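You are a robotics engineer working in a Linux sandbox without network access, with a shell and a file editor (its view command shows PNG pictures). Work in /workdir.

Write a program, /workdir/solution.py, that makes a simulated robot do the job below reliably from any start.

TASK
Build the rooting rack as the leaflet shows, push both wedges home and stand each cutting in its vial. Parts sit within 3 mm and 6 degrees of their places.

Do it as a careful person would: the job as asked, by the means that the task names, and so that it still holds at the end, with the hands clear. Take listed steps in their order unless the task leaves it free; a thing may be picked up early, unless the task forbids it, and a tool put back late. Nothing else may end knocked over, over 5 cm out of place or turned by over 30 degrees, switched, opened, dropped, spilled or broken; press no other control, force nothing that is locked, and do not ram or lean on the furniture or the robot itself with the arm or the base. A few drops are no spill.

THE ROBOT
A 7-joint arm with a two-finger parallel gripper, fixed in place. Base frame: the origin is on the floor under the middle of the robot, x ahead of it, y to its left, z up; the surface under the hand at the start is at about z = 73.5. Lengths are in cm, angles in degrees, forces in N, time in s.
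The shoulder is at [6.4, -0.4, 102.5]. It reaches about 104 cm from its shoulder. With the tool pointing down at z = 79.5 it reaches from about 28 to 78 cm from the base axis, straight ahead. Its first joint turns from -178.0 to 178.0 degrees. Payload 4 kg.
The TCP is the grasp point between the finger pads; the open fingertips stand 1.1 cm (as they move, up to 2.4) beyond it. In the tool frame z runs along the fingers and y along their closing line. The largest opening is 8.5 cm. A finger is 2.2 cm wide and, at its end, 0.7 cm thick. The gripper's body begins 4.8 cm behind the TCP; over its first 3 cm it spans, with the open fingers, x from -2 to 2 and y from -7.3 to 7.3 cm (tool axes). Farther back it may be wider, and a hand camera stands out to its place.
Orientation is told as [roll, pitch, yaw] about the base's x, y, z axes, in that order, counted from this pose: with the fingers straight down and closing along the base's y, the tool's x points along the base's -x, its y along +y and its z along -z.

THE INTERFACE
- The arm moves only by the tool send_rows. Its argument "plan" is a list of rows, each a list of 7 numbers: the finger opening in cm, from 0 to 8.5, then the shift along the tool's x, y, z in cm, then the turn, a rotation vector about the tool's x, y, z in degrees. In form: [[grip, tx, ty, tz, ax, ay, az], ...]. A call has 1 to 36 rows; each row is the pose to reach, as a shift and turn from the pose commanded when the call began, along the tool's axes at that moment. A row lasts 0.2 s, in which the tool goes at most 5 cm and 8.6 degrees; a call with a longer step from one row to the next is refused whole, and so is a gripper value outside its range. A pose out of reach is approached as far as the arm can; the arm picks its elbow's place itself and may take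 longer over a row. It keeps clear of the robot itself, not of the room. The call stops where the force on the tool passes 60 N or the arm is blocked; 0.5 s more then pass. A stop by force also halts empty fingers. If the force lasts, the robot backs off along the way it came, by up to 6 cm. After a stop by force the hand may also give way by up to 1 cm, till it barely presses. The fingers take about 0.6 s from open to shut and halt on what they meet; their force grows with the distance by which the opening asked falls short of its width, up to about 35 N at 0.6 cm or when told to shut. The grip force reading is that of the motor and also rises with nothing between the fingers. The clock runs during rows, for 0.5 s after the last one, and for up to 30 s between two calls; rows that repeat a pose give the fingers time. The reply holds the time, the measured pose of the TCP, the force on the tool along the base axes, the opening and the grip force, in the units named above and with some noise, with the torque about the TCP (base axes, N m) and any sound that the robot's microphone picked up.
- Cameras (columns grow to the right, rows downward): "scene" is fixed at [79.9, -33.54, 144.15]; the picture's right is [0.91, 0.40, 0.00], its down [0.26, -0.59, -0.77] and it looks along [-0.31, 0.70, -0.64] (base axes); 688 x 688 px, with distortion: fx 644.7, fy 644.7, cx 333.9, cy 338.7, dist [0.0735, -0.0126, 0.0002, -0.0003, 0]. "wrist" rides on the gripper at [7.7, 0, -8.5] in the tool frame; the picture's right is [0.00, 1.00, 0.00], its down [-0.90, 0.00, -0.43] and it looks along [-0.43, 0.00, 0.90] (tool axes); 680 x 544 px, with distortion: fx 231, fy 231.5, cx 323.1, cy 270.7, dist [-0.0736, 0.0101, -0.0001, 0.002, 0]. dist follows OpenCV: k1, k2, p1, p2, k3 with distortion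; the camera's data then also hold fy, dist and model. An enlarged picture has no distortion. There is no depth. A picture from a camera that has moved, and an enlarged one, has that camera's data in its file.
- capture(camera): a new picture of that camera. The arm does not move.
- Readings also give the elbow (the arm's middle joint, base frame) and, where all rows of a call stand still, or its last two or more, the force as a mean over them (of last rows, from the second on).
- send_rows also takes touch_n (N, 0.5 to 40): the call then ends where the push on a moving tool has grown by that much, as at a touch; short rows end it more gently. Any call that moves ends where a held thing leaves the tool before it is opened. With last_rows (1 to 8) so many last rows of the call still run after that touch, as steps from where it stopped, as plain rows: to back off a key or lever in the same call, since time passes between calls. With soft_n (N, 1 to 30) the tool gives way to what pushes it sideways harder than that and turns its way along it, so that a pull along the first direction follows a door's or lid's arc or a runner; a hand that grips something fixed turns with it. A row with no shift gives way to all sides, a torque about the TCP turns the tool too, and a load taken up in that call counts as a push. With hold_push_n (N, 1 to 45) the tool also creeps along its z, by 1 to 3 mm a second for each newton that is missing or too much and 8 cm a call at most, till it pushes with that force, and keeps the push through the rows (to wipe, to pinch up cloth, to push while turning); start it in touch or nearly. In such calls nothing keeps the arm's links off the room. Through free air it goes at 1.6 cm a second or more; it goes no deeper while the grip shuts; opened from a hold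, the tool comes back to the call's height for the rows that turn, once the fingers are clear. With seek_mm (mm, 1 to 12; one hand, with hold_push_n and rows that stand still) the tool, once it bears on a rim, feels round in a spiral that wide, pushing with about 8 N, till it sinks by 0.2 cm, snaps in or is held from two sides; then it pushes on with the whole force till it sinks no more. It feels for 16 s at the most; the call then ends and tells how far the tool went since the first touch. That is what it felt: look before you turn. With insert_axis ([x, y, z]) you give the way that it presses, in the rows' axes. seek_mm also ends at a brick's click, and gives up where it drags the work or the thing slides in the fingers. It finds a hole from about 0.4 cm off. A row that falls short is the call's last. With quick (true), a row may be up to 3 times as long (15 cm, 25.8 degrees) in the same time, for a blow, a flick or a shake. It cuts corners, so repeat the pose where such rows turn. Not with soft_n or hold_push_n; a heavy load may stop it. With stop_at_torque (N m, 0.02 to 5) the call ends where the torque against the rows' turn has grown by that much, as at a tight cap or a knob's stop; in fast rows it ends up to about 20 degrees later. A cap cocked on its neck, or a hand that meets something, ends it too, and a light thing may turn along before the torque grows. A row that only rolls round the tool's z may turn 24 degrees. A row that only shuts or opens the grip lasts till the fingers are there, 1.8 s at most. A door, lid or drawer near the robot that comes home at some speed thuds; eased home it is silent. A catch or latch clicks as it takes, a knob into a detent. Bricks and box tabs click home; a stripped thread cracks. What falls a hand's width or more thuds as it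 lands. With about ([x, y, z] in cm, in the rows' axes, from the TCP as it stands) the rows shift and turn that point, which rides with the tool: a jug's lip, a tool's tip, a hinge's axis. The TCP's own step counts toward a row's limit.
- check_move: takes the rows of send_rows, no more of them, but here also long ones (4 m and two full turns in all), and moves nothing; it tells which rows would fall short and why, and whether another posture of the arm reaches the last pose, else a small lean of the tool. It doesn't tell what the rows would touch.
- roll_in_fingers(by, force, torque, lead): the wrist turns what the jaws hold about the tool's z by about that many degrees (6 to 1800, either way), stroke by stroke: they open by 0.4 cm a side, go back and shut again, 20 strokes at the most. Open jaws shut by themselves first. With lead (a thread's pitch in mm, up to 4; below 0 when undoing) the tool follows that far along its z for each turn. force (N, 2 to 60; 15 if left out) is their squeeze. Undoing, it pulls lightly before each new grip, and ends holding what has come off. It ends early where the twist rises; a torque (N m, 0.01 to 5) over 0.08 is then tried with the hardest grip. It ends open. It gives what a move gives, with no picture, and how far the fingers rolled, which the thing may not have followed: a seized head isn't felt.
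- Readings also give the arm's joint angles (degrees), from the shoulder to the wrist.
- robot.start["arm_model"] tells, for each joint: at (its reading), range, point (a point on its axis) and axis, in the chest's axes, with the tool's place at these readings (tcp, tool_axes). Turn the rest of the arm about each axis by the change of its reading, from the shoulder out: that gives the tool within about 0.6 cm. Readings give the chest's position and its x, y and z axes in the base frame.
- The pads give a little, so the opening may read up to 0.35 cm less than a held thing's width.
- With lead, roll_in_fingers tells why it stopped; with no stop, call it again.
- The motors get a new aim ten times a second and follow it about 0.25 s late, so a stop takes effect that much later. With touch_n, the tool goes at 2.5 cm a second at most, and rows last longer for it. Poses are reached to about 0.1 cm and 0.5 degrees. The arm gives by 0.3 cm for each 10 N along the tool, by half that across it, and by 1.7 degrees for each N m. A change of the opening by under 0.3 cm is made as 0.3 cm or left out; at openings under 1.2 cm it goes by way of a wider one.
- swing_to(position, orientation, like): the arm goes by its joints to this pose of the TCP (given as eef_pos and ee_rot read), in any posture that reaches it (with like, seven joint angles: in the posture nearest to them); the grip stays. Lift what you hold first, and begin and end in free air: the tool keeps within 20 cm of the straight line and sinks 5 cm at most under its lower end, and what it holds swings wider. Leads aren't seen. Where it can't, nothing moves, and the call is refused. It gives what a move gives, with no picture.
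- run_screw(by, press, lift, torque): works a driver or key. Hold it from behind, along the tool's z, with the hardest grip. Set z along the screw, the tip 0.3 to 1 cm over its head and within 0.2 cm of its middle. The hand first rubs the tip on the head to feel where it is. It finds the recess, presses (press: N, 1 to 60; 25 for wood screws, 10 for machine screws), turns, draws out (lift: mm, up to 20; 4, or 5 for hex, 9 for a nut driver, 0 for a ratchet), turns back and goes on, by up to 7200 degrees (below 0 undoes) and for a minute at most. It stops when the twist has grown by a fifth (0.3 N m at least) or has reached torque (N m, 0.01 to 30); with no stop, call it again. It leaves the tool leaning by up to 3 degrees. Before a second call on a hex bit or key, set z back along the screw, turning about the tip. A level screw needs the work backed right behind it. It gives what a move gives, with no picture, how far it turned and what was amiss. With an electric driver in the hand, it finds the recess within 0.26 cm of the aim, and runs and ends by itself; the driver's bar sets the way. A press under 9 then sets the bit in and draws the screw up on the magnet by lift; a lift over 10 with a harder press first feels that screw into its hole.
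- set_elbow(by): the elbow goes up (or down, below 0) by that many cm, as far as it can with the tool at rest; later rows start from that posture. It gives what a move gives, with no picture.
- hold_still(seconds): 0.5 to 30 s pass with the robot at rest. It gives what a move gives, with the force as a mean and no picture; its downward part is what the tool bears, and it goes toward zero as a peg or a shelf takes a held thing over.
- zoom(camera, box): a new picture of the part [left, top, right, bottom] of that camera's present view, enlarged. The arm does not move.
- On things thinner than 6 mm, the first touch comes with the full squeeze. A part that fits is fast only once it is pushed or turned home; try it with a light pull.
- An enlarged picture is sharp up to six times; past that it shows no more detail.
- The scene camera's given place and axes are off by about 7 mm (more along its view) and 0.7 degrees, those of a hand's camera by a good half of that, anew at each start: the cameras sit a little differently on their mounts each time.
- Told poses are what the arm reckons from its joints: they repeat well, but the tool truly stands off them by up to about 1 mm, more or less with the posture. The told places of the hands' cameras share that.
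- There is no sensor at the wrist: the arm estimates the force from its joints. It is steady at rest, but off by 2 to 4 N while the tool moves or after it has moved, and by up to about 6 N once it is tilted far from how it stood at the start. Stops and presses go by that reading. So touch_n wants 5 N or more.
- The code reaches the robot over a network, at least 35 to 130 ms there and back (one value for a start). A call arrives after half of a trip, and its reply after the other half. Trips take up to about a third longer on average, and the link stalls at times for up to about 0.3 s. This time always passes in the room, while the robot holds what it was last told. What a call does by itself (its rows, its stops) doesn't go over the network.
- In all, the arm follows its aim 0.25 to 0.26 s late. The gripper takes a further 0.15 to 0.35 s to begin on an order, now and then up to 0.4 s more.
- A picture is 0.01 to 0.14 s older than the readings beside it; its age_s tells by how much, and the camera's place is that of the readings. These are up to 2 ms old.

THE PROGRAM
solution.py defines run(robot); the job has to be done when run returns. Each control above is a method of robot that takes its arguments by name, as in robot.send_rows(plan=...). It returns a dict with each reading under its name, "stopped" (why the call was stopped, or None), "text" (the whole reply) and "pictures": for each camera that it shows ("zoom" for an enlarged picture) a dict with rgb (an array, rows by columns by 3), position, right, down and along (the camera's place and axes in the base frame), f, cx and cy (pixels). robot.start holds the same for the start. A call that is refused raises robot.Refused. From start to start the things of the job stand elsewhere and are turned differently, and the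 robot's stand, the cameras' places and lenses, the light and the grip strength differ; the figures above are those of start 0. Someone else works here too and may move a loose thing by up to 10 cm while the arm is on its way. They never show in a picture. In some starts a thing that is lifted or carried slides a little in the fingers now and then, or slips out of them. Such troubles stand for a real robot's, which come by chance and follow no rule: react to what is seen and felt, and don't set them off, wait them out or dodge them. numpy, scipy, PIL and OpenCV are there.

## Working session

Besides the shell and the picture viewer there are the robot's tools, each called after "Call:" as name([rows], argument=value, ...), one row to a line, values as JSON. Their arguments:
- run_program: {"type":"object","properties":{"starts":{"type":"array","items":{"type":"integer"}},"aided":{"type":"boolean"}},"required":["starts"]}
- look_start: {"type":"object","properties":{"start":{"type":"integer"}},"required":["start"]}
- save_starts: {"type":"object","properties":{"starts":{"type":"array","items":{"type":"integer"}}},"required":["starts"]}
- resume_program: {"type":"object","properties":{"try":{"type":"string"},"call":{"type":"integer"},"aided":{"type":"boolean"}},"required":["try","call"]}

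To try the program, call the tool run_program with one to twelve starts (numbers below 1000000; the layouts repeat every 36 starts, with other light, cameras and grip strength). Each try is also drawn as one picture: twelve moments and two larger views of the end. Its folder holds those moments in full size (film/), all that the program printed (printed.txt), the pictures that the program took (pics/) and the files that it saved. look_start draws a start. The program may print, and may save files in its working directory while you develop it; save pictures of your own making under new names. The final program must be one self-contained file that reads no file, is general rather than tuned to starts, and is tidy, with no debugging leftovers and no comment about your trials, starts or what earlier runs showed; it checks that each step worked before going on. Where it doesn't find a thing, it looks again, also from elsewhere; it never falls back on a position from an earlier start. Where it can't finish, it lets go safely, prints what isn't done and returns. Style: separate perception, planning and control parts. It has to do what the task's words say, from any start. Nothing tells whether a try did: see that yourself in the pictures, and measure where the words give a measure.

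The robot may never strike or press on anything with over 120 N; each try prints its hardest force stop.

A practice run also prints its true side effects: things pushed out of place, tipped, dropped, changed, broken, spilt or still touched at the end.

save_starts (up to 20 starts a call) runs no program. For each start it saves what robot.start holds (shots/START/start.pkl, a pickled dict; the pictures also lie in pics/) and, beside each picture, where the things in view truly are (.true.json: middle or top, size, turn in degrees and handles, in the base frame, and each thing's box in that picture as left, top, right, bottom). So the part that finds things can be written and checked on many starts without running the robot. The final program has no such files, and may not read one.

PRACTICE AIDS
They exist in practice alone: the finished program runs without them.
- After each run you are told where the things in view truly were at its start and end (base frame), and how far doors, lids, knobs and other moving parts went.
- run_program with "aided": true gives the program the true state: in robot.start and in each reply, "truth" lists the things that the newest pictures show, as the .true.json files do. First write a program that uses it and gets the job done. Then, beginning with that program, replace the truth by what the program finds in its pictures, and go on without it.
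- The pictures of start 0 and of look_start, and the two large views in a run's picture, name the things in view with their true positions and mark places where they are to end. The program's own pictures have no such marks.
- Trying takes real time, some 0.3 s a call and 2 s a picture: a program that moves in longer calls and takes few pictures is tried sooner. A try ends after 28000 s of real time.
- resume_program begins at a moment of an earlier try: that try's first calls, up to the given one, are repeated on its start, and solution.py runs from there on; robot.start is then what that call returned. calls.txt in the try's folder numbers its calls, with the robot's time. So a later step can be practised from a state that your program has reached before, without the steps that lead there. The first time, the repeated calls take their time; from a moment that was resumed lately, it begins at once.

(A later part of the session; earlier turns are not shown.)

```bash
cd /workdir; cat src/24_finding.py src/30_kinematics.py
```

```text
# ==================================================================================================
# Perception: finding loose parts
# ==================================================================================================

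# Ranges of log(green / red), log(blue / green) and log(brightness), all relative to the board.
PALETTE = {"purple": ((-0.8, -0.08), (0.24, 2), (-2, 1)),
           "green": ((0.22, 2), (-2, -0.12), (-2, 1)),
           "red": ((-3, -0.52), (-0.2, 1), (-2, 1)),
           "yellow": ((-0.16, 0.12), (-3, -0.42), (-1, 1)),
           "wood": ((-0.42, -0.14), (-0.6, -0.13), (-0.8, 1)),
           "shaded wood": ((-0.42, -0.22), (-0.65, -0.33), (-0.8, 0.1)),
           "walnut": ((-0.45, -0.12), (-0.17, 0.18), (-2, -0.12)),
           "slate": ((-0.14, 0.04), (0.06, 0.26), (-2, -0.2))}
BOARD_TILES = [box((x - 0.2, x + 11.2), (y - 0.2, y + 11), (-0.1, 0))
               for x in range(*BOARD_X, 11) for y in np.linspace(*BOARD_Y, 3, endpoint=False)]
LEVELS, CELL, SLICE = (0.4, 1.0, 1.6, 4.0, 6.4, 10.0), 0.4, 0.5


def board_colour(views):
    ground = ground_grid(BOARD_X, BOARD_Y, 0, 1.5).reshape(-1, 3)
    return np.median(np.vstack([sample(view.rgb, view.project(ground))[
        view.shows(ground, LANDMARKS.solids)] for view in views]), 0)


def colour_map(view, colour, reference):
    """How much each pixel is of the colour, from 0 to 1."""
    smooth = cv2.GaussianBlur(view.rgb, (0, 0), 0.7)
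    light = np.log((smooth + 4) / (reference + 4), dtype=np.float32)
    hues = light[..., 1] - light[..., 0], light[..., 2] - light[..., 1], light.max(2)
    if colour == "glass":  # a streak that is greener than what lies behind it
        behind = cv2.morphologyEx(hues[0], cv2.MORPH_OPEN, np.ones((51, 51)))
        board = view.silhouette(BOARD_TILES) > view.silhouette([BASE.solids[0].swollen(-0.1)])
        behind[board] = np.maximum(behind[board], 0)
        return np.clip((hues[0] - behind - 0.03) / 0.05, 0, 1) * (hues[0] < 0.3) * (hues[1] > -0.2)
    inside = [np.minimum(hue - low, high - hue) for hue, (low, high) in zip(hues, PALETTE[colour])]
    share = np.clip(0.5 + np.min(inside, 0) / 0.06, 0, 1)
    return np.maximum(share, hues[2] < -1.1) if colour == "walnut" else share  # black in the shade


def ground_height(points):
    return np.where(box(BOARD_X, BOARD_Y, span(99)).distance(points) < 0, 0.0, TABLE_Z)


class Finder:
    """Finds parts in several views: their colours vote for places, their edges settle the pose."""

    def __init__(self, views, reference, hiders):
        self.views, self.reference = views, reference
        self.tall = [solid for solid in hiders if solid.pose[2, 3] > 2]
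        self.ground = ground_grid((-56, 56), (-28, 36), 0, CELL)
        self.ground[..., 2] = ground_height(self.ground)
        self.sights = {level: self.sight(level) for level in LEVELS}
        self.maps, self.layers = {}, {}

    def colour_maps(self, colour):
        if colour not in self.maps:
            self.maps[colour] = [colour_map(view, colour, self.reference) for view in self.views]
        return self.maps[colour]

    def sight(self, level):
        """For each view, where the places at a height over the ground show in it, and how well."""
        points = self.ground + level * Z
        return [(np.float32(view.project(points)), np.float32(
            view.shows(points, self.tall) * np.maximum(0, unit(view.eye - points)[..., 2])))
            for view in self.views]

    def layer(self, colour, level):
        """For each place at a height over the ground, the share of views that show the colour."""
        if (colour, level) not in self.layers:
            pixels, weights = zip(*self.sights.get(level) or self.sight(level))
            votes = sum(weight * sample(image, uv)
                        for image, uv, weight in zip(self.colour_maps(colour), pixels, weights))
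            self.layers[colour, level] = np.float32(votes / (sum(weights) + 0.2))
        return self.layers[colour, level]

    def room(self, solids, level):
        """For each place at a height over the ground, how far off the solids are."""
        points = (self.ground + level * Z).reshape(-1, 1, 3)
        return clearance(points, solids, 0.3).reshape(self.ground.shape[:2])

    def votes(self, kind, rest, taken):
        """How well the colours agree with the kind resting like this, at each place."""
        reach = CELL * np.ceil((np.abs(apply(rest, kind.shape.skin)[:, :2]).max() + 1.5) / CELL)
        patch, shares = ground_grid(span(reach), span(reach), 0, CELL), []
        for colour, solids in kind.colours:
            depth = np.stack([distance_from(moved(solids, rest), patch + z * Z) for z in LEVELS])
            inside = depth < 0
            around = (depth > 0.4) & (depth < 1.2) & inside.any((1, 2), keepdims=True)
            kernels = np.float32(inside / inside.sum() - 0.7 * around / around.sum())
            shares.append(sum(cv2.filter2D(self.layer(colour, z) * ~taken(z), -1, kernel)
                              for z, kernel in zip(LEVELS, kernels) if kernel.any()))
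        return np.prod(np.maximum(shares, 0), 0) ** (1 / len(shares))

    def guesses(self, kind, solids):
        """The poses with most votes, in room that the solids leave free."""
        best, taken = [], lru_cache(lambda level: self.room(solids, level) < 0.2)
        for rest in (*kind.rests, *kind.oddities):
            found, alike = [], kind is VIALS and rest[2, 2] > 0.9
            for yaw in [0] if alike else range(0, 360, 12):
                votes = self.votes(kind, turn(Z, yaw) @ rest, taken)
                for _ in range(5 if alike else 1):
                    at = np.unravel_index(np.argmax(votes), votes.shape)
                    found.append((votes[at], shift(self.ground[at]) @ turn(Z, yaw) @ rest))
                    votes[norm(self.ground - self.ground[at], axis=2) < 1.2] = 0
            best += sorted(found, key=lambda guess: -guess[0])[:12 // len(kind.rests)]
        around = 1.2 * np.array([X, -X, Y, -Y])  # at the board's edge, it may rest on either level
        return [(votes, shift((height - ground_height(pose[:3, 3])) * Z) @ pose)
                for votes, pose in best if votes > 0.06
                for height in set(ground_height(pose[:3, 3] + around))]

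    def find(self, kind, solids, hiders):
        """The likeliest pose of one more part of the kind, and how sure that is."""
        best = None, 0.0
        for _ in range(4):
            for votes, guess in self.guesses(kind, solids):
                pose, support = settle_pose(self.views, kind, guess, 0.35, 6, hiders)
                if support * votes ** 0.25 > best[1]:
                    best = pose, support * votes ** 0.25
                solids = solids + moved(kind.shape.solids, guess)  # this place has had its turn
            if best[1] > 0.35:
                break
        return best

    def near(self, kind, pose, hiders):
        """The same for a part that may be close to a given pose, resting or not."""
        spread = 0.3, 0.3, 0.3, 4, 4, 4 if kind.turns else 0
        pose, support = fit_pose(self.views, kind.shape, pose, spread, hiders)
        share = colour_share(self.views, Part(kind, pose), self.reference, hiders)
        return pose, support * (0.6 if share < 0.1 else 1)

    def askew(self, kind, solids, hiders, hints):
        """The same for a part that has fallen onto something, and may lie at any slant."""
        for view, image in zip(self.views, self.colour_maps("wood")):
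            table = view.silhouette(BOARD_TILES) == 0
            image[table] *= colour_map(view, "shaded wood", self.reference)[table].clip(0.3)
        self.discount("wood", hiders)
        swarm = Swarm(self, kind, solids)

        def fit(pose):
            for reach, tilt in (0.5, 10), (0.2, 3):
                spread = reach, reach, reach, tilt, tilt, tilt if kind.turns else 0
                pose, support = fit_pose(self.views, kind.shape, pose, spread, hiders,
                                         pose @ swarm.middle, guesses=60)
            votes = swarm.votes(pose[None]).clip(0)[0]
            return pose, 0.8 * np.nan_to_num(support) * votes ** 0.25  # free poses fit too easily

        def variants(pose):
            return [pose @ swarm.middle @ turn(axis, angle) @ shift(slide) @ inv(swarm.middle)
                    for axis, angle in ((X, 0), (X, 180), (Y, 180), (X, 12), (X, -12))
                    for slide in (0 * X, X, -X, Z, -Z)]

        starts = [*swarm.leaders(), *(start for hint in hints for start in variants(hint))]
        pose, _ = max(map(fit, starts), key=lambda found: found[1])
        return max(map(fit, variants(pose)), key=lambda found: found[1])

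    def discount(self, colour, solids):
        """Keeps what is known to be there from voting for something else."""
        for view, image in zip(self.views, self.colour_maps(colour)):
            image[view.silhouette([solid.swollen(0.2) for solid in solids]) > 0] *= 0.3
        self.layers = {key: layer for key, layer in self.layers.items() if key[0] != colour}


class Swarm:
    """Poses of any slant that lie on whatever is under them, and climb towards a kind's colours."""

    def __init__(self, finder, kind, solids):
        self.ground, self.random = finder.ground, np.random.default_rng(0)
        self.middle = shift(kind.shape.skin.mean(0))
        self.skin = self.random.permutation(kind.shape.skin)[:100]
        levels = np.arange(SLICE / 2, 10, SLICE)
        self.cells = np.array([self.ground + z * Z for z in levels])
        free = np.array([finder.room(solids, z) > 0 for z in levels])
        self.floor = self.ground[..., 2] + SLICE * (~free).cumprod(0).sum(0)
        cloud = self.random.uniform(self.skin.min(0) - 1.5, self.skin.max(0) + 1.5, (20000, 3))
        self.probes = []
        for colour, bodies in kind.colours:
            depth = distance_from(bodies, cloud)
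            self.probes.append((free * np.array([finder.layer(colour, z) for z in levels]),
                                cloud[depth < 0][:70], cloud[(depth > 0.4) & (depth < 1.2)][:90]))

    def cell(self, points):
        """The indices of the cells in which the points lie."""
        steps = np.rint((points - self.ground[0, 0]) / CELL).astype(int)
        row, column = (steps[..., 1 - axis].clip(0, self.floor.shape[axis] - 1) for axis in (0, 1))
        level = (points[..., 2] - self.ground[row, column, 2]) // SLICE
        return level.astype(int).clip(0, len(self.cells) - 1), row, column

    def votes(self, poses):
        return np.min([volume[self.cell(carried(poses, inside))].mean(1)
                       - 0.7 * volume[self.cell(carried(poses, around))].mean(1)
                       for volume, inside, around in self.probes], 0)

    def leaders(self, count=400, broods=10):
        """The distinct poses that do best after some rounds of random search."""
        volume = self.probes[0][0]
        odds = (volume - 0.8 * ndimage.uniform_filter(volume, (1, 25, 25))).clip(1e-6).ravel() ** 3
        places = self.random.choice(self.cells.reshape(-1, 3), count, p=odds / odds.sum())
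        poses = twist(np.c_[places, Rotation.random(count, self.random).as_rotvec(degrees=True)])
        for scale in np.geomspace(1.5, 0.25, 12):
            steps = self.random.normal(size=(count * broods, 6)) * scale * (1, 1, 1, 20, 20, 20)
            steps[::broods] = 0
            poses = poses.repeat(broods, 0) @ twist(steps)
            skins = carried(poses @ inv(self.middle), self.skin)
            poses[:, 2, 3] += (self.floor[self.cell(skins)[1:]] - skins[..., 2]).max(1)
            merits = self.votes(poses @ inv(self.middle)) - 0.03 * poses[:, 2, 3]
            fittest = broods * np.arange(count) + merits.reshape(count, broods).argmax(1)
            poses = poses[fittest[np.argsort(-merits[fittest])]]
        leaders = []
        for pose in poses:
            if len(leaders) < 40 and all(max(np.divide(gap(pose, other), (1.2, 15))) > 1
                                         for other in leaders):
                leaders.append(pose)
        return leaders @ inv(self.middle)


def settle_pose(views, kind, pose, reach, yaw, hiders):
    """Fits a resting part that is expected within a reach and a yaw of the given pose."""
    (height, tilt), axis = kind.slack, pose[:3, 2]
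    upright = abs(axis[2]) > 0.9
    axes = frame((pose @ kind.shape.solids[0].pose)[:3, 3], Z, pose[:3, 0] if upright else axis)
    spread = np.array([reach, reach, height, tilt, tilt, yaw], float)
    if kind.turns == 0:
        spread[5 if upright else 3] = 0
    pose, support = fit_pose(views, kind.shape, pose, spread, hiders, axes, guesses=40)
    body = apply(pose, kind.shape.solids[0].skin(0.3))
    sunk = ground_height(body.mean(0)) - body[:, 2].min()
    if height and sunk > 0.05:  # a single camera judges distance poorly
        spread[2] = 0
        return fit_pose(views, kind.shape, shift(sunk * Z) @ pose, spread, hiders, axes, guesses=40)
    return pose, support


def other_rests(kind, pose):
    """The poses that can be mistaken for this one from afar: any rest, at the same place."""
    middle, level_axis = kind.shape.skin.mean(0), pose[:3, np.argmin(np.abs(pose[2, :3]))]
    place = apply(pose, middle) * (1, 1, 0)
    for rest, yaw in itertools.product((*kind.rests, *kind.oddities), range(0, 360, 90)):
        turned = turn(Z, bearing(level_axis) + yaw) @ rest
        yield shift(place + ground_height(place) * Z - apply(turned, middle) * (1, 1, 0)) @ turned


def right_way_round(views, pose, hiders):
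    """How much better the ends of a vial fit than they would the other way round."""
    spread = 0.08, 0.08, 0.15, 0.4, 0.4, 0
    as_is, reversed_ = (fit_pose(views, VIAL_ENDS, way, spread, hiders, way @ shift(5.5 * Z))[1]
                        for way in (pose, pose @ END_FOR_END))
    return np.nan_to_num(as_is - reversed_)


def lettering_up(views, pose, hiders):
    """A slate's pose, turned so that the pale band lies where the lettering belongs."""
    def paleness(way):
        band = apply(way, LETTERING.skin(0.3))
        solids = [*hiders, SLATE.solids[0].swollen(-0.05).moved(way)]
        greys = np.vstack([sample(view.rgb, view.project(band))[view.shows(band, solids)]
                           for view in views])
        return greys.mean() if len(greys) else np.nan

    pose = max(pose, pose @ UPSIDE_DOWN, key=paleness)
    return pose if pose[0, 0] > 0 else pose @ turn(Z, 180)


def held_pose(views, shape, expected, pads, hiders):
    """Fits a gripped part, which may have slid along the pads and swung between them."""
    def fit(pose, reach, swing, **search):
        return fit_pose(views, shape, pose, (reach, 0.1, reach, 0.3, swing, 0.3), hiders, pads,
                        **search)

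    def refined(pose):
        pose, support = fit(pose, 0.12, 1, trust=100)
        count = sum(len(visible_pieces(view, shape, pose, hiders)) for view in views)
        return np.nan_to_num(support - 0.28) * count, support, pose

    def bar(*rivals):  # the less plausible a pose, the more it has to show
        return 3 + 1.25 * max(0, *(rival[0] for rival in rivals))

    still, eased = refined(expected), refined(fit(expected, 0.25, 3, trust=30)[0])
    best, needed = eased if eased[0] > bar(still) else still, bar(still, eased)
    for swing, slide, aside in itertools.product((0, -15, 15, -30, 30, -48, 48), (0, 0.8, 1.6),
                                                 (0, -0.7, 0.7)):
        if swing and (aside or best[1] > 0.62):
            continue
        start = pads @ shift(aside, 0, slide) @ turn(Y, swing) @ inv(pads) @ expected
        other = refined(fit(start, 0.5, 8, trust=15, guesses=300)[0])
        away = norm(apply(other[2], shape.skin) - apply(expected, shape.skin), axis=1).max()
        slid = (other[2] @ inv(expected) @ pads - pads)[:3, 3]  # things slide downwards
        astray = max(0, norm(slid[:2]) - 0.3) + max(0, slid[2] - 0.15)
        merit = other[0] - gap(other[2], expected)[1] / 8 - 8 * astray
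        if merit > needed and away > 0.3:
            best, needed = other, merit
    return best[2], best[1]


def colour_share(views, part, reference, hiders):
    """How much of the place where a part should be shows its colour; NaN if that is out of view."""
    colour, solids = part.kind.colours[0]
    core = np.vstack([solid.swollen(-0.5 * solid.half).skin(0.4) for solid in solids])
    points = apply(part.pose, core)
    shares = np.concatenate([sample(colour_map(view, colour, reference), view.project(points))[
        view.shows(points, hiders)] for view in views])
    return shares.mean() if len(shares) > 0.6 * len(points) else np.nan


# ==================================================================================================
# Planning: the arm's postures and paths
# ==================================================================================================

class Kinematics:
    """The arm's joints in the board frame. Every method works on many postures at once."""

    MARGIN = np.array([10, 8, 10, 6, 12, 6, 12])

    def __init__(self, model, chest):
        self.at, limits = np.array(model["at"]), np.array(model["range"])
        self.low, self.high = limits[:, 0] + self.MARGIN, limits[:, 1] - self.MARGIN
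        self.low[3] = 14  # short of a straight elbow, where the arm loses its way
        self.points, self.axes = apply(chest, model["point"]), unit(model["axis"]) @ chest[:3, :3].T
        tool_axes = Rotation.from_matrix(np.transpose(model["tool_axes"])).as_matrix()
        self.tool = chest @ rigid(tool_axes, model["tcp"])
        self.shoulder, self.ahead = self.points[1], bearing(chest[:3, 0])

    def forward(self, q):
        """The tool's poses, and a point on each joint's axis with that axis."""
        poses, points, axes = np.tile(np.eye(4), (len(q), 1, 1)), [], []
        for point, axis, angle in zip(self.points, self.axes, np.radians(q - self.at).T):
            points.append(poses[:, :3, :3] @ point + poses[:, :3, 3])
            axes.append(poses[:, :3, :3] @ axis)
            joint = np.tile(np.eye(4), (len(q), 1, 1))
            joint[:, :3, :3] = Rotation.from_rotvec(angle[:, None] * axis).as_matrix()
            joint[:, :3, 3] = point - joint[:, :3, :3] @ point
            poses = poses @ joint
        return poses @ self.tool, np.stack(points, 1), np.stack(axes, 1)

    @staticmethod
    def joint_step(rates, error):
        damped = rates.transpose(0, 2, 1) @ rates + np.eye(6)
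        return np.degrees(rates @ np.linalg.solve(damped, error[..., None]))[..., 0]

    def follow(self, goals, q, steps=12, limited=True, tolerance=0.1):
        """The postures near q, with the same elbow swivel, that come nearest to the goals."""
        q, lever = np.array(q, float), 20.0
        for _ in range(steps):
            poses, points, axes = self.forward(q)
            spin = Rotation.from_matrix(goals[:, :3, :3] @ poses[:, :3, :3].transpose(0, 2, 1))
            error = np.hstack([goals[:, :3, 3] - poses[:, :3, 3], lever * spin.as_rotvec()])
            rates = np.dstack([np.cross(axes, poses[:, None, :3, 3] - points), lever * axes])
            rates[:, 2] = 0
            step = self.joint_step(rates, error)
            stuck = ((q <= self.low) & (step < 0)) | ((q >= self.high) & (step > 0))
            if limited and stuck.any():
                step = self.joint_step(rates * ~stuck[..., None], error)
            q += step * np.minimum(1, 35 / (np.abs(step).max(1, keepdims=True) + 1e-9))
            q = np.clip(q, self.low, self.high) if limited else wrapped(q)
        return q, norm(error, axis=1) < tolerance

    def solve(self, goals):
        """Elbow-up postures for the goals, with the elbow swivelled least, and which are valid."""
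        wrists = goals[:, :3, 3] - 31 * goals[:, :3, 2] - self.shoulder
        seeds = np.tile([0.0, 30, 0, 85, 0, 60, 0], (len(goals), 1))
        seeds[:, 0] = wrapped(bearing(wrists.T) - self.ahead)
        seeds[:, 6] = wrapped(bearing(goals[:, :3, 0].T) - bearing(wrists.T))
        plain, reached = self.follow(goals, seeds, 22, limited=False)
        best, costs = plain.copy(), np.full(len(goals), np.inf)
        for swivel, flip in itertools.product((0, -40, 40), (False, True)):
            todo = np.flatnonzero(reached & (costs > 0.5))
            if not len(todo):
                break
            q = plain[todo] + (0, 0, swivel, 0, 0, 0, 0)
            if flip:
                q = wrapped(q * (1, 1, 1, 1, 1, -1, 1) + (0, 0, 0, 0, 180, 0, 180))
            q, valid = self.follow(goals[todo], q, 12 if swivel else 3, limited=False)
            cost = np.where(valid & self.allowed(q), self.strain(q), np.inf)
            better = cost < costs[todo]
            best[todo[better]], costs[todo[better]] = q[better], cost[better]
        return best, np.isfinite(costs)

    def allowed(self, q):
        in_front = (np.abs(q[:, 0]) < 118) & (q[:, 1] > -35)  # the robot's own body is behind
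        return ((q >= self.low) & (q <= self.high)).all(1) & in_front

    def strain(self, q):
        """Grows as joints near their limits, the wrist straightens, or the elbow swivels."""
        room = np.c_[np.minimum(q - self.low, self.high - q), np.abs(q[:, 5]) + 5]
        return (np.maximum(0, 1 - room / 25) ** 2).sum(1) + np.abs(q[:, 2]) / 100
```

```bash
cd /workdir; cat src/32_paths.py src/34_transfers.py
```

```text
def clearance(points, solids, most=2.0):
    """For each set of points, its least distance from the solids, up to a cap."""
    least = np.full(len(points), most)
    owner, points = np.repeat(np.arange(len(points)), points.shape[1]), points.reshape(-1, 3)
    low, high = points.min(0), points.max(0)
    for solid in solids:
        centre, reach = solid.pose[:3, 3], np.abs(solid.pose[:3, :3]) @ solid.half + most
        if (centre + reach > low).all() and (centre - reach < high).all():
            near = np.flatnonzero(points[:, 2] < centre[2] + reach[2])
            for axis in (0, 1):
                near = near[np.abs(points[near, axis] - centre[axis]) < reach[axis]]
            np.minimum.at(least, owner[near], solid.distance(points[near]))
    return least


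def carried(poses, points):
    """The points, given in the tool frame, at each of the tool's poses."""
    return points @ poses[:, :3, :3].transpose(0, 2, 1) + poses[:, None, :3, 3]


def arm_clearance(kinematics, q, solids):
    """How far forearm and wrist stay from the solids."""
    poses, joints, _ = kinematics.forward(q)
    wrist = joints[:, 5, None]
    ends = np.stack([joints[:, 3], poses[:, :3, 3] - 22 * poses[:, :3, 2]], 1)
    spine = np.hstack([wrist + share * (ends - wrist) for share in (0, 0.3, 0.6, 1)])
    return clearance(spine, solids, 8.0) - 5.5


def straying(kinematics, q):
    """How far the hand is from where a thing that slips out of it stays on the board."""
    return box(BOARD_X, BOARD_Y, (-30, 25)).distance(kinematics.forward(q)[0][:, :3, 3]).clip(0)


def between(*postures):
    """Closely spaced postures along straight lines in joint space."""
    legs = [np.linspace(a, b, int(np.abs((b - a) * (2, 2, 1, 2, 1, 1, 1)).max() / 6) + 2)[1:]
            for a, b in zip(postures, postures[1:])]
    return np.vstack(legs)


def waypoints(kinematics, ends):
    """Postures that a route may pass: its ends, the same raised, and some strewn in between."""
    random, poses, found = np.random.default_rng(0), kinematics.forward(ends)[0], [ends]
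    inward = unit((kinematics.shoulder - poses[:, :3, 3]) * (1, 1, 0))
    for rise in (2, 4, 7, 11, 16, 22):
        raised = shift(rise * Z) @ poses
        above, reached = kinematics.follow(raised, found[-1])
        raised[~reached, :3, 3] += 0.4 * rise * inward[~reached]
        found.append(kinematics.follow(raised, above)[0])
    strewn = (ends[0] + random.random((60, 1)) * (ends[1] - ends[0]) + (0, -20, 0, 5, 0, 0, 0)
              + random.normal(size=(60, 7)) * (10, 12, 0, 12, 15, 15, 15))
    return np.vstack([*found, strewn[kinematics.allowed(strewn)]])


def plan_route(kinematics, start, goal, points, solids, is_loaded):
    """Postures to pass from start to goal that keep the points (tool frame) clear; or None."""
    ends = kinematics.forward(np.array([start, goal]))[0]
    tight = clearance(carried(ends, points), solids, 3.0) - 0.2
    if tight[1] < -0.2:
        return None

    def clear(postures):
        tools = kinematics.forward(postures)[0]
        away = norm(tools[:, None, :3, 3] - ends[:, :3, 3], axis=2)
        needed = np.minimum(2.8, (tight + 0.15 * np.maximum(0, away - 3)).min(1))
        return ((clearance(carried(tools, points), solids, 3.0) >= needed)
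                & (arm_clearance(kinematics, postures, solids) > 0))

    nodes = waypoints(kinematics, np.array([start, goal]))
    nodes = np.vstack([nodes[:2], nodes[2:][clear(nodes[2:])]])
    lengths = 15 + norm((nodes - nodes[:, None]) * (2, 2, 1, 1.5, 0.7, 0.7, 0.4), axis=2)
    if is_loaded:
        for share in (0, 0.25, 0.5, 0.75, 1):
            passed = (share * nodes + (1 - share) * nodes[:, None]).reshape(-1, 7)
            lengths += 5 * straying(kinematics, passed).reshape(lengths.shape)
    passable = lru_cache(None)(lambda a, b: clear(between(nodes[a], nodes[b])).all())
    while True:
        toward_goal, path = dijkstra(lengths, indices=1, return_predecessors=True)[1], [0]
        if toward_goal[0] < 0:
            return None
        while path[-1] != 1:
            path.append(toward_goal[path[-1]])
        blocked = next((leg for leg in zip(path, path[1:]) if not passable(*leg)), None)
        if blocked is None:
            return nodes[path[1:]]
        lengths[blocked] = lengths[blocked[::-1]] = np.inf


def leaning(position, side, lean):
    """A tool pose with the camera towards a bearing and the fingers leaning away from it."""
    return frame(position, -Z - np.tan(np.radians(lean)) * heading(side), heading(side))


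def lookout(kinematics, tool, points, solids):
    """The posture that comes nearest to a tool pose, raised where something tall stands."""
    goals = np.array([shift(rise * Z) @ tool for rise in range(0, 20, 2)])
    q = np.clip(kinematics.solve(goals)[0], kinematics.low, kinematics.high)
    q = kinematics.follow(goals, q)[0]
    return q[np.argmax(clearance(carried(kinematics.forward(q)[0], points), solids, 3.0))]


# ==================================================================================================
# Planning: grasps and transfers
# ==================================================================================================

PLAY = 1.2          # by so much the fingers open wider than a part
LOCKED = 3.0        # the width across a cheek and the head of a wedge that is home
REGRASP = 8.0       # the cost of putting a part down and taking it up again
AWKWARD = 9.0       # the cost from which a transfer is better made in two stages


@lru_cache(maxsize=None)
def hand_sweep(width):
    """The room that the hand takes up, open and shut on a part of this width."""
    shut = hand_skin(width)
    return np.vstack([hand_skin(width + PLAY), shut[shut[:, 2] > -3]]) if width else shut


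def purchase(kind, tools, width):
    """For each tool pose, the area of the part that the ends of the pads cover."""
    pad = np.array([(x, 0, fingertip(width) - back)
                    for x in np.arange(-1.05, 1.1, 0.1) for back in np.arange(0.05, 2, 0.1)])
    return 0.01 * (distance_from(kind.shape.solids, carried(tools, pad)) < 0).sum(1)


@lru_cache(maxsize=None)
def grasps_of(kind):
    """The tool poses in the part's frame that fit round it, with their widths and costs."""
    grasps = []
    for pinch in kind.pinches:
        square = unit(np.cross(pinch.across, Z if pinch.across[2] == 0 else X))
        tools, costs = [], []
        for angle, side, (rank, depth) in itertools.product(
                range(0, 360, 10), (1, -1), enumerate(pinch.depths)):
            z = turn(pinch.across, angle)[:3, :3] @ square
            tools.append(frame(pinch.centre + (depth - fingertip(pinch.width)) * z, z,
                               side * np.cross(pinch.across, z)))
            costs.append(pinch.cost + 0.5 * rank)
        skin = hand_sweep(pinch.width)
        pads = (skin[:, 2] > -1.5) & (np.abs(skin[:, 1]) < pinch.width / 2 + 0.2)
        room = clearance(carried(np.array(tools), skin[~pads]), kind.shape.solids, 0.3)
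        area = purchase(kind, np.array(tools), pinch.width)
        costs = costs + 6 * np.maximum(0, 1 - area / 0.7)
        grasps += [(tools[k], pinch.width, costs[k])
                   for k in np.flatnonzero((room > 0.12) & (area > 0))]
    return tuple(map(np.array, zip(*grasps)))


def leaf_costs(part):
    """For each grasp, what it costs that the hand comes down past a standing cutting's leaves."""
    if not part.is_in_tube:
        return 0
    grasps, widths, _ = grasps_of(part.kind)
    room = np.min([clearance(carried(shift(z * Z) @ grasps, hand_skin(widths.max() + PLAY)),
                             LEAF_FAN, 1.0) for z in range(0, 8, 2)], 0)
    return np.where(room > 0.3, 8 * (1 - room), np.inf)


@dataclass
class Transfer:
    """A way of taking a part to a goal."""
    part: Part
    grasp: np.ndarray       # the tool in the part's frame
    width: float
    goal: np.ndarray
    pick: np.ndarray        # the arm's postures at either end
    place: np.ndarray
    cost: float
    seat: Seat = None       # None for a move that only puts the part somewhere else
    is_retreat: bool = False


@dataclass
class Nudge:
    """A way of pushing a part that cannot be gripped where it lies, with the fingers shut."""
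    part: Part
    tool: np.ndarray        # where the push starts, in the part's frame
    posture: np.ndarray
    stroke: np.ndarray      # how the tool moves from there
    goal: np.ndarray        # roughly where that takes the part


def first(options):
    """The first of the options that is not None, if any."""
    return next(filter(None, options), None)


def hover_height(tools, width):
    """How far over each tool pose the hand is clear of everything loose."""
    tips = np.array([(x, 0, fingertip(width)) for x in span(1.1)])
    return np.maximum(4.0, ABOVE_VIALS - carried(tools, tips)[..., 2].min(1))


class Planner:
    """Chooses grasps, and the moves that have to come first where a part cannot go directly."""

    def __init__(self, arm, bench):
        self.arm, self.bench = arm, bench
        self.shunned = []   # tool poses at which the hand has been hindered
        self.staged = set()  # parts that have been put down again to spare the arm an awkward move

    @property
    def kinematics(self):
        return self.arm.kinematics

    def stations(self, tools, widths, without, entry=None):
        """The posture for each tool pose and what it costs; infinite where the hand cannot be.

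        With an entry the pose is one of letting go: the hand comes that way and draws back.
        """
        postures, costs = np.zeros((len(tools), 7)), np.full(len(tools), np.inf)
        tilt = np.degrees(np.arccos(np.clip(-tools[:, 2, 2], -1, 1)))
        mishaps = sum(((np.abs(tools - pose) < (0.25, 0.25, 0.25, 1.5)).all((1, 2))
                       for pose in self.shunned), np.zeros(len(tools)))
        ways, skew, shortfall = [(0 * Z, 0)], 0.3, 1.0
        if entry is not None:
            ways, skew, shortfall = [*ways, (entry / 2, 0), (entry, 0), (0 * Z, 3)], 1.0, 0.1
        usable = (tilt < 82) & (np.abs(tools[:, 2, 1]) < skew) & (mishaps < 3)
        solids = self.bench.solids(*without)
        for width in set(widths):
            at, skin = np.flatnonzero(usable & (widths == width)), hand_sweep(width)
            room = np.ones(len(at))
            for offset, back in ways:
                if len(at):
                    poses = shift(offset) @ tools[at] @ shift(0, 0, -back)
                    room = np.minimum(room, self.room(poses, skin, without))
                    at, room = at[room > 0.2], room[room > 0.2]
            if not len(at):
                continue
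            postures[at], valid = self.kinematics.solve(tools[at])
            above = tools[at].copy()
            above[:, :3, 3] += (hover_height(above, width)[:, None] * Z if entry is None
                                else entry + 3 * Z)
            q, reached = self.kinematics.follow(above, postures[at], 6, tolerance=shortfall)
            valid &= (reached & (np.abs(q - postures[at]).max(1) < 40)
                      & (arm_clearance(self.kinematics, postures[at], solids) > 0.5))
            cost = (4 * (1 - room) ** 2 + (tilt[at] / 50) ** 2 + (tilt[at] / 70) ** 10
                    + self.kinematics.strain(postures[at]) + self.kinematics.strain(q)
                    + 2 * mishaps[at])
            costs[at] = np.where(valid, cost, np.inf)
        return postures, costs

    def room(self, tools, skin, without):
        """The hand's clearance; the ground and the rack are better known than the rest."""
        points, bench = carried(tools, skin), self.bench
        return np.min([np.interp(clearance(points, bench.GROUND, 0.4), (0, 0.2, 0.4), (0, 0.2, 1)),
                       2.5 * clearance(points, bench.rack(*without), 0.4),
                       clearance(points, bench.clutter(*without), 1.0)], 0)

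    def swing_cost(self, starts, ends):
        """Grows with the joints' travel, and as the hand strays from over the board on the way."""
        midway = (starts + ends) / 2
        return np.abs(ends - starts).max(1) / 200 + straying(self.kinematics, midway) / 4

    def vacant(self, goals, part, *ignored):
        """Those of the goals at which the part would meet nothing loose."""
        strays = [solid for other in self.bench.loose() if other not in (part, *ignored)
                  for solid in other.solids]
        return goals[clearance(carried(goals, part.kind.shape.skin), strays) > 0.5]

    def transfers(self, part, goals, entry, ignored=()):
        """The ways of taking a part to one of the goals with a single grasp, best first."""
        grasps, widths, costs = grasps_of(part.kind)
        without, costs = (part, *ignored), costs + leaf_costs(part)
        goals = self.vacant(goals, *without)
        picks, pick_costs = self.stations(part.pose @ grasps, widths, without)
        ranked = [k for k in np.argsort(costs + pick_costs) if costs[k] + pick_costs[k] < np.inf]
        found = []
        while ranked and len(goals):
            if found and min(t.cost for t in found) < (costs + pick_costs)[ranked[0]] + 1.5:
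                break
            batch, ranked = np.split(ranked, [max(8, 500 // len(goals))])
            k, j = np.array(list(itertools.product(batch, range(len(goals))))).T
            places, place_costs = self.stations(goals[j] @ grasps[k], widths[k], without, entry)
            total = (costs + pick_costs)[k] + place_costs + self.swing_cost(picks[k], places)
            found += [Transfer(part, grasps[k[i]], widths[k[i]], goals[j[i]], picks[k[i]],
                               places[i], total[i]) for i in np.flatnonzero(np.isfinite(total))]
            ranked = list(ranked)
        return sorted(found, key=lambda transfer: transfer.cost)

    def free_spots(self, part, rest):
        """Poses for setting a part down on the board, well away from the work still to come."""
        places = ground_grid((-40, 40), (-20, 4), 0, 2.0).reshape(-1, 3)
        centred = shift(-apply(rest, part.kind.shape.skin.mean(0)) * (1, 1, 0)) @ rest
        things = [s for s in self.bench.solids(part) if s not in self.bench.GROUND]
        waiting = self.bench.loose(CHEEKS, SLATES, RAILS, WEDGES, VIALS)
        needed = BASE.solids + [s for other in waiting if other is not part for s in other.solids]
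        stretch = norm((places - self.kinematics.shoulder)[:, :2], axis=1)
        merit = (0.5 * np.minimum(distance_from(needed, places + Z), 10)
                 + 0.4 * np.minimum(distance_from(OFF_TABLE, places), 12)
                 - 0.3 * np.abs(stretch - 50).clip(10))
        spots = []
        for yaw in range(0, 360, 30):
            poses = np.array([shift(place) @ turn(Z, yaw) @ centred for place in places])
            points = carried(poses, part.kind.shape.skin[::3])
            room = clearance(points, things, 4.0)
            inside = box(BOARD_X, BOARD_Y, span(99)).distance(points).max(1) < -1.0
            score = np.where(inside & (room > 0.8), merit + room, -np.inf)
            for _ in range(2):
                best = np.argmax(score)
                if np.isfinite(score[best]):
                    spots.append(poses[best])
                score[norm(places - places[best], axis=1) < 8] = -np.inf
        return np.array(spots).reshape(-1, 4, 4)

    def aside(self, part, depth=1):
        """A transfer that gets a part out of the way, or first one that hinders this."""
        rest = max(part.kind.rests, key=lambda rest: rest[2, :3] @ part.pose[2, :3])
        spots = self.free_spots(part, FAN_ON_EDGE if part.is_in_tube else rest)
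        spots = spots[norm(spots[:, :3, 3] - part.pose[:3, 3], axis=1) > 6]
        return (first(self.transfers(part, spots, Z))
                or (self.clearing(part, spots, Z, depth - 1) if depth and len(spots) else None))

    def neighbours(self, part, places, reach):
        """The other small, loose things within reach of some places, the nearest first."""
        away = {other: distance_from(other.solids, np.array(places)).min()
                for other in self.bench.known(VIALS, WEDGES, *CUTTINGS.values())
                if other is not part}
        return [other for other in sorted(away, key=away.get)[:4] if away[other] < reach]

    def blockers(self, part, goals, entry):
        """The loose things that have to make way before a part can go to one of the goals."""
        suspects = self.neighbours(part, [part.points.mean(0), goals[0, :3, 3]], 14)
        enough = []
        if not suspects or not self.transfers(part, goals, entry, suspects):
            return
        for count in range(1, len(suspects) + 1):
            for group in itertools.combinations(suspects, count):
                is_least = not any(smaller.issubset(group) for smaller in enough)
                if is_least and self.transfers(part, goals, entry, group):
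                    enough.append(set(group))
                    yield from group

    def clearing(self, part, goals, entry, depth=1):
        """A transfer that takes away something loose that is in the way."""
        return first(self.aside(other, depth) for other in self.blockers(part, goals, entry))

    def staging(self, part, goals, entry):
        """The first of the transfers that take a part to a goal by way of putting it down."""
        grasps, widths, costs = grasps_of(part.kind)

        def costs_at(poses, entry=None):
            return np.array([self.stations(pose @ grasps, widths, [part], entry)[1]
                             for pose in poses])

        at_start, goals = costs_at([part.pose]), self.vacant(goals, part)
        spots = np.concatenate([self.free_spots(part, rest) for rest in part.kind.rests])
        if np.isinf(at_start).all() or not len(spots) or not len(goals):
            return None
        at_spot, onward = costs_at(spots), costs_at(goals, entry).min(0)
        for _ in range(3):  # what remains to do from each spot, and with each grasp
            remains = (at_spot + costs + onward).min(1)
            onward = np.minimum(onward, (at_spot + REGRASP + remains[:, None]).min(0))
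        total = (at_start + costs + at_spot).min(1) + remains
        ways = ((move.cost + remains[k], move) for k in np.argsort(total) if total[k] < np.inf
                for move in self.transfers(part, spots[[k]], Z)[:1])
        return min(itertools.islice(ways, 8), key=lambda way: way[0], default=(0, None))[1]

    def pressing(self, seat, part, width):
        """The tool pose and posture in which the fingers hold a wedge's head against its cheek."""
        tips = np.array([frame((-0.7, 0, 0.95 + 0.6 * abs(lean)), lean * Y - Z, side * Y)
                         for lean in np.linspace(-1.8, 1.8, 25) for side in (1, -1)])
        tools = self.bench.base @ seat.pose @ tips @ shift(0, 0, -fingertip(LOCKED))
        postures, costs = self.stations(tools, np.full(len(tools), width), [part])
        best = np.argmin(costs + np.abs(postures - self.arm.joints).max(1) / 400)
        return (tools[best], postures[best]) if costs[best] < np.inf else None

    def pushers(self, part, middle, way):
        """Poses of the shut hand just behind a part that is to be pushed one way."""
        backs = np.arange(0.8, 7 if part.kind is SLATES else 4, 0.2)
        poses, backed = [], np.array([shift(-back * way) for back in backs])
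        outward = unit((middle - self.kinematics.shoulder) * (1, 1, 0))
        middle = middle + min(0.4, part.points[:, 2].max() - middle[2] - 0.25) * Z
        for side, lean in itertools.product(range(0, 360, 90), (0, 0.15, 0.4)):
            tip = frame(middle, lean * outward - Z, heading(bearing(way) + side))
            tools = backed @ tip @ shift(0, 0, -fingertip(0))
            clear = clearance(carried(tools, hand_skin(0)), part.solids) > 0.14
            poses += [tools[np.argmax(clear)]] if clear.any() else []
        return np.array(poses).reshape(-1, 4, 4)

    def pushes(self, part, distances):
        """The ways of pushing a part over the ground, with their costs."""
        shape, body = part.kind.shape, part.solids[0].pose[:3, 3]
        things = [solid for solid in self.bench.solids(part) if solid not in self.bench.GROUND]
        along = bearing(apply(part.pose, np.ptp(shape.skin, axis=0) ** 8) - part.pose[:3, 3])
        for angle, distance in itertools.product(range(0, 360, 30), distances):
            way = heading(along + angle)
            path = np.array([shift(d * way) @ part.pose for d in np.linspace(0, distance, 6)])
            room = clearance(carried(path, shape.skin), things)
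            jam = max(0, min(room[0], 0) - room.min())
            tools = self.pushers(part, body, way)
            brink = distance_from(OFF_TABLE, np.array([body, body + distance * way]))
            if jam > 0.8 or not len(tools) or brink[1] < min(4.0, brink[0] - 0.3):
                continue
            jam += max(0, -clearance(carried(path, shape.solids[0].skin(0.5)), things).min())
            shut, stroke = np.zeros(len(tools)), (distance + 0.3) * way
            postures, start_costs = self.stations(tools, shut, [part])
            cost = start_costs + self.stations(shift(stroke) @ tools, shut, [part])[1]
            k = np.argmin(cost)
            if cost[k] < np.inf:
                yield (cost[k] + 0.3 * distance + 6 * jam + abs(np.sin(np.radians(angle))),
                       Nudge(part, inv(part.pose) @ tools[k], postures[k], stroke, path[-1]))

    def nudging(self, part):
        """A push that gets a part to where the fingers fit round it."""
        (grasps, widths, costs), best = grasps_of(part.kind), (np.inf, None)
        for cost, push in self.pushes(part, (2.0, 3.5, 5.0)):
            if cost < best[0]:
                cost += (costs + self.stations(push.goal @ grasps, widths, [part])[1]).min()
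            if cost < best[0]:
                best = cost, push
        return best[1]

    def clearing_out(self, part):
        """A push that at least takes a part farther from the rack, and not off the board."""
        middle, board = part.kind.shape.skin.mean(0), box(BOARD_X, BOARD_Y, span(99))
        best, start = (np.inf, None), apply(part.pose, middle)
        for cost, push in self.pushes(part, (3.5, 10.0)):
            end = apply(push.goal, middle)
            gain = norm(end) - norm(start)
            if gain > 1 and board.distance(end) < max(-2, board.distance(start) + 0.3):
                best = min(best, (cost - gain, push), key=lambda way: way[0])
        return best[1]

    def next_move(self, seat):
        """The next transfer or nudge towards filling the seat; None if there is none."""
        for self.bench.brush in 0.0, 0.3, 0.6, 0.9:  # tangled parts cannot be had without a touch
            move = self.move_towards(seat)
            if move:
                return move
        self.bench.brush, parts = 0.0, self.bench.known(seat.kind)
        return (first(self.aside(other) for part in parts
                      for other in self.neighbours(part, [part.points.mean(0)], 8))
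                or first(self.clearing_out(part) for part in parts
                         if part.is_light or part.kind is SLATES))

    def move_towards(self, seat):
        parts, goals = self.bench.known(seat.kind), seat.goals(self.bench.base)
        parts.sort(key=lambda part: norm(part.pose[:3, 3] - goals[0, :3, 3]))
        direct, moves = [], (first(self.transfers(part, goals, seat.entry)) for part in parts)
        for move in filter(None, moves):
            direct.append(replace(move, seat=seat))
            if move.cost < AWKWARD or move.part in self.staged:
                return direct[-1]
        if direct:
            move = min(direct, key=lambda move: move.cost)
            self.staged.add(move.part)
            staging = self.staging(move.part, goals, seat.entry)
            return staging if staging and staging.cost < move.cost - 3 else move
        blockers = (other for part in parts for other in self.blockers(part, goals, seat.entry))
        return (first(helper(part, goals, seat.entry)
                      for helper in (self.clearing, self.staging) for part in parts)
                or first(self.nudging(part) for part in itertools.chain(blockers, parts)
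                         if part.kind is not VIALS and not part.is_in_tube))

    def onward(self, move, goals=None, drop=0.0):
        """The best way on with the grasp that the hand has; None if there is none."""
        if goals is None:
            goals = move.seat.goals(self.bench.base) if move.seat else move.goal[None]
        tools, entry = shift(drop * Z) @ goals @ move.grasp, move.seat.entry if move.seat else Z
        places, costs = self.stations(tools, np.full(len(goals), move.width), [move.part], entry)
        best = np.argmin(costs + 2 * self.swing_cost(self.arm.joints, places))
        return replace(move, goal=goals[best], place=places[best]) if costs[best] < np.inf else None

    def retreat(self, move):
        """A way of putting down the part in the hand; at a pinch, back where it was taken up."""
        back = replace(move, seat=None, goal=move.part.hints[0], place=move.pick, is_retreat=True)
        spots = np.concatenate([self.free_spots(move.part, rest) for rest in move.part.kind.rests])
        return first(self.onward(back, spots, drop) for drop in (0, 0.8, 1.6) if len(spots)) or back
```

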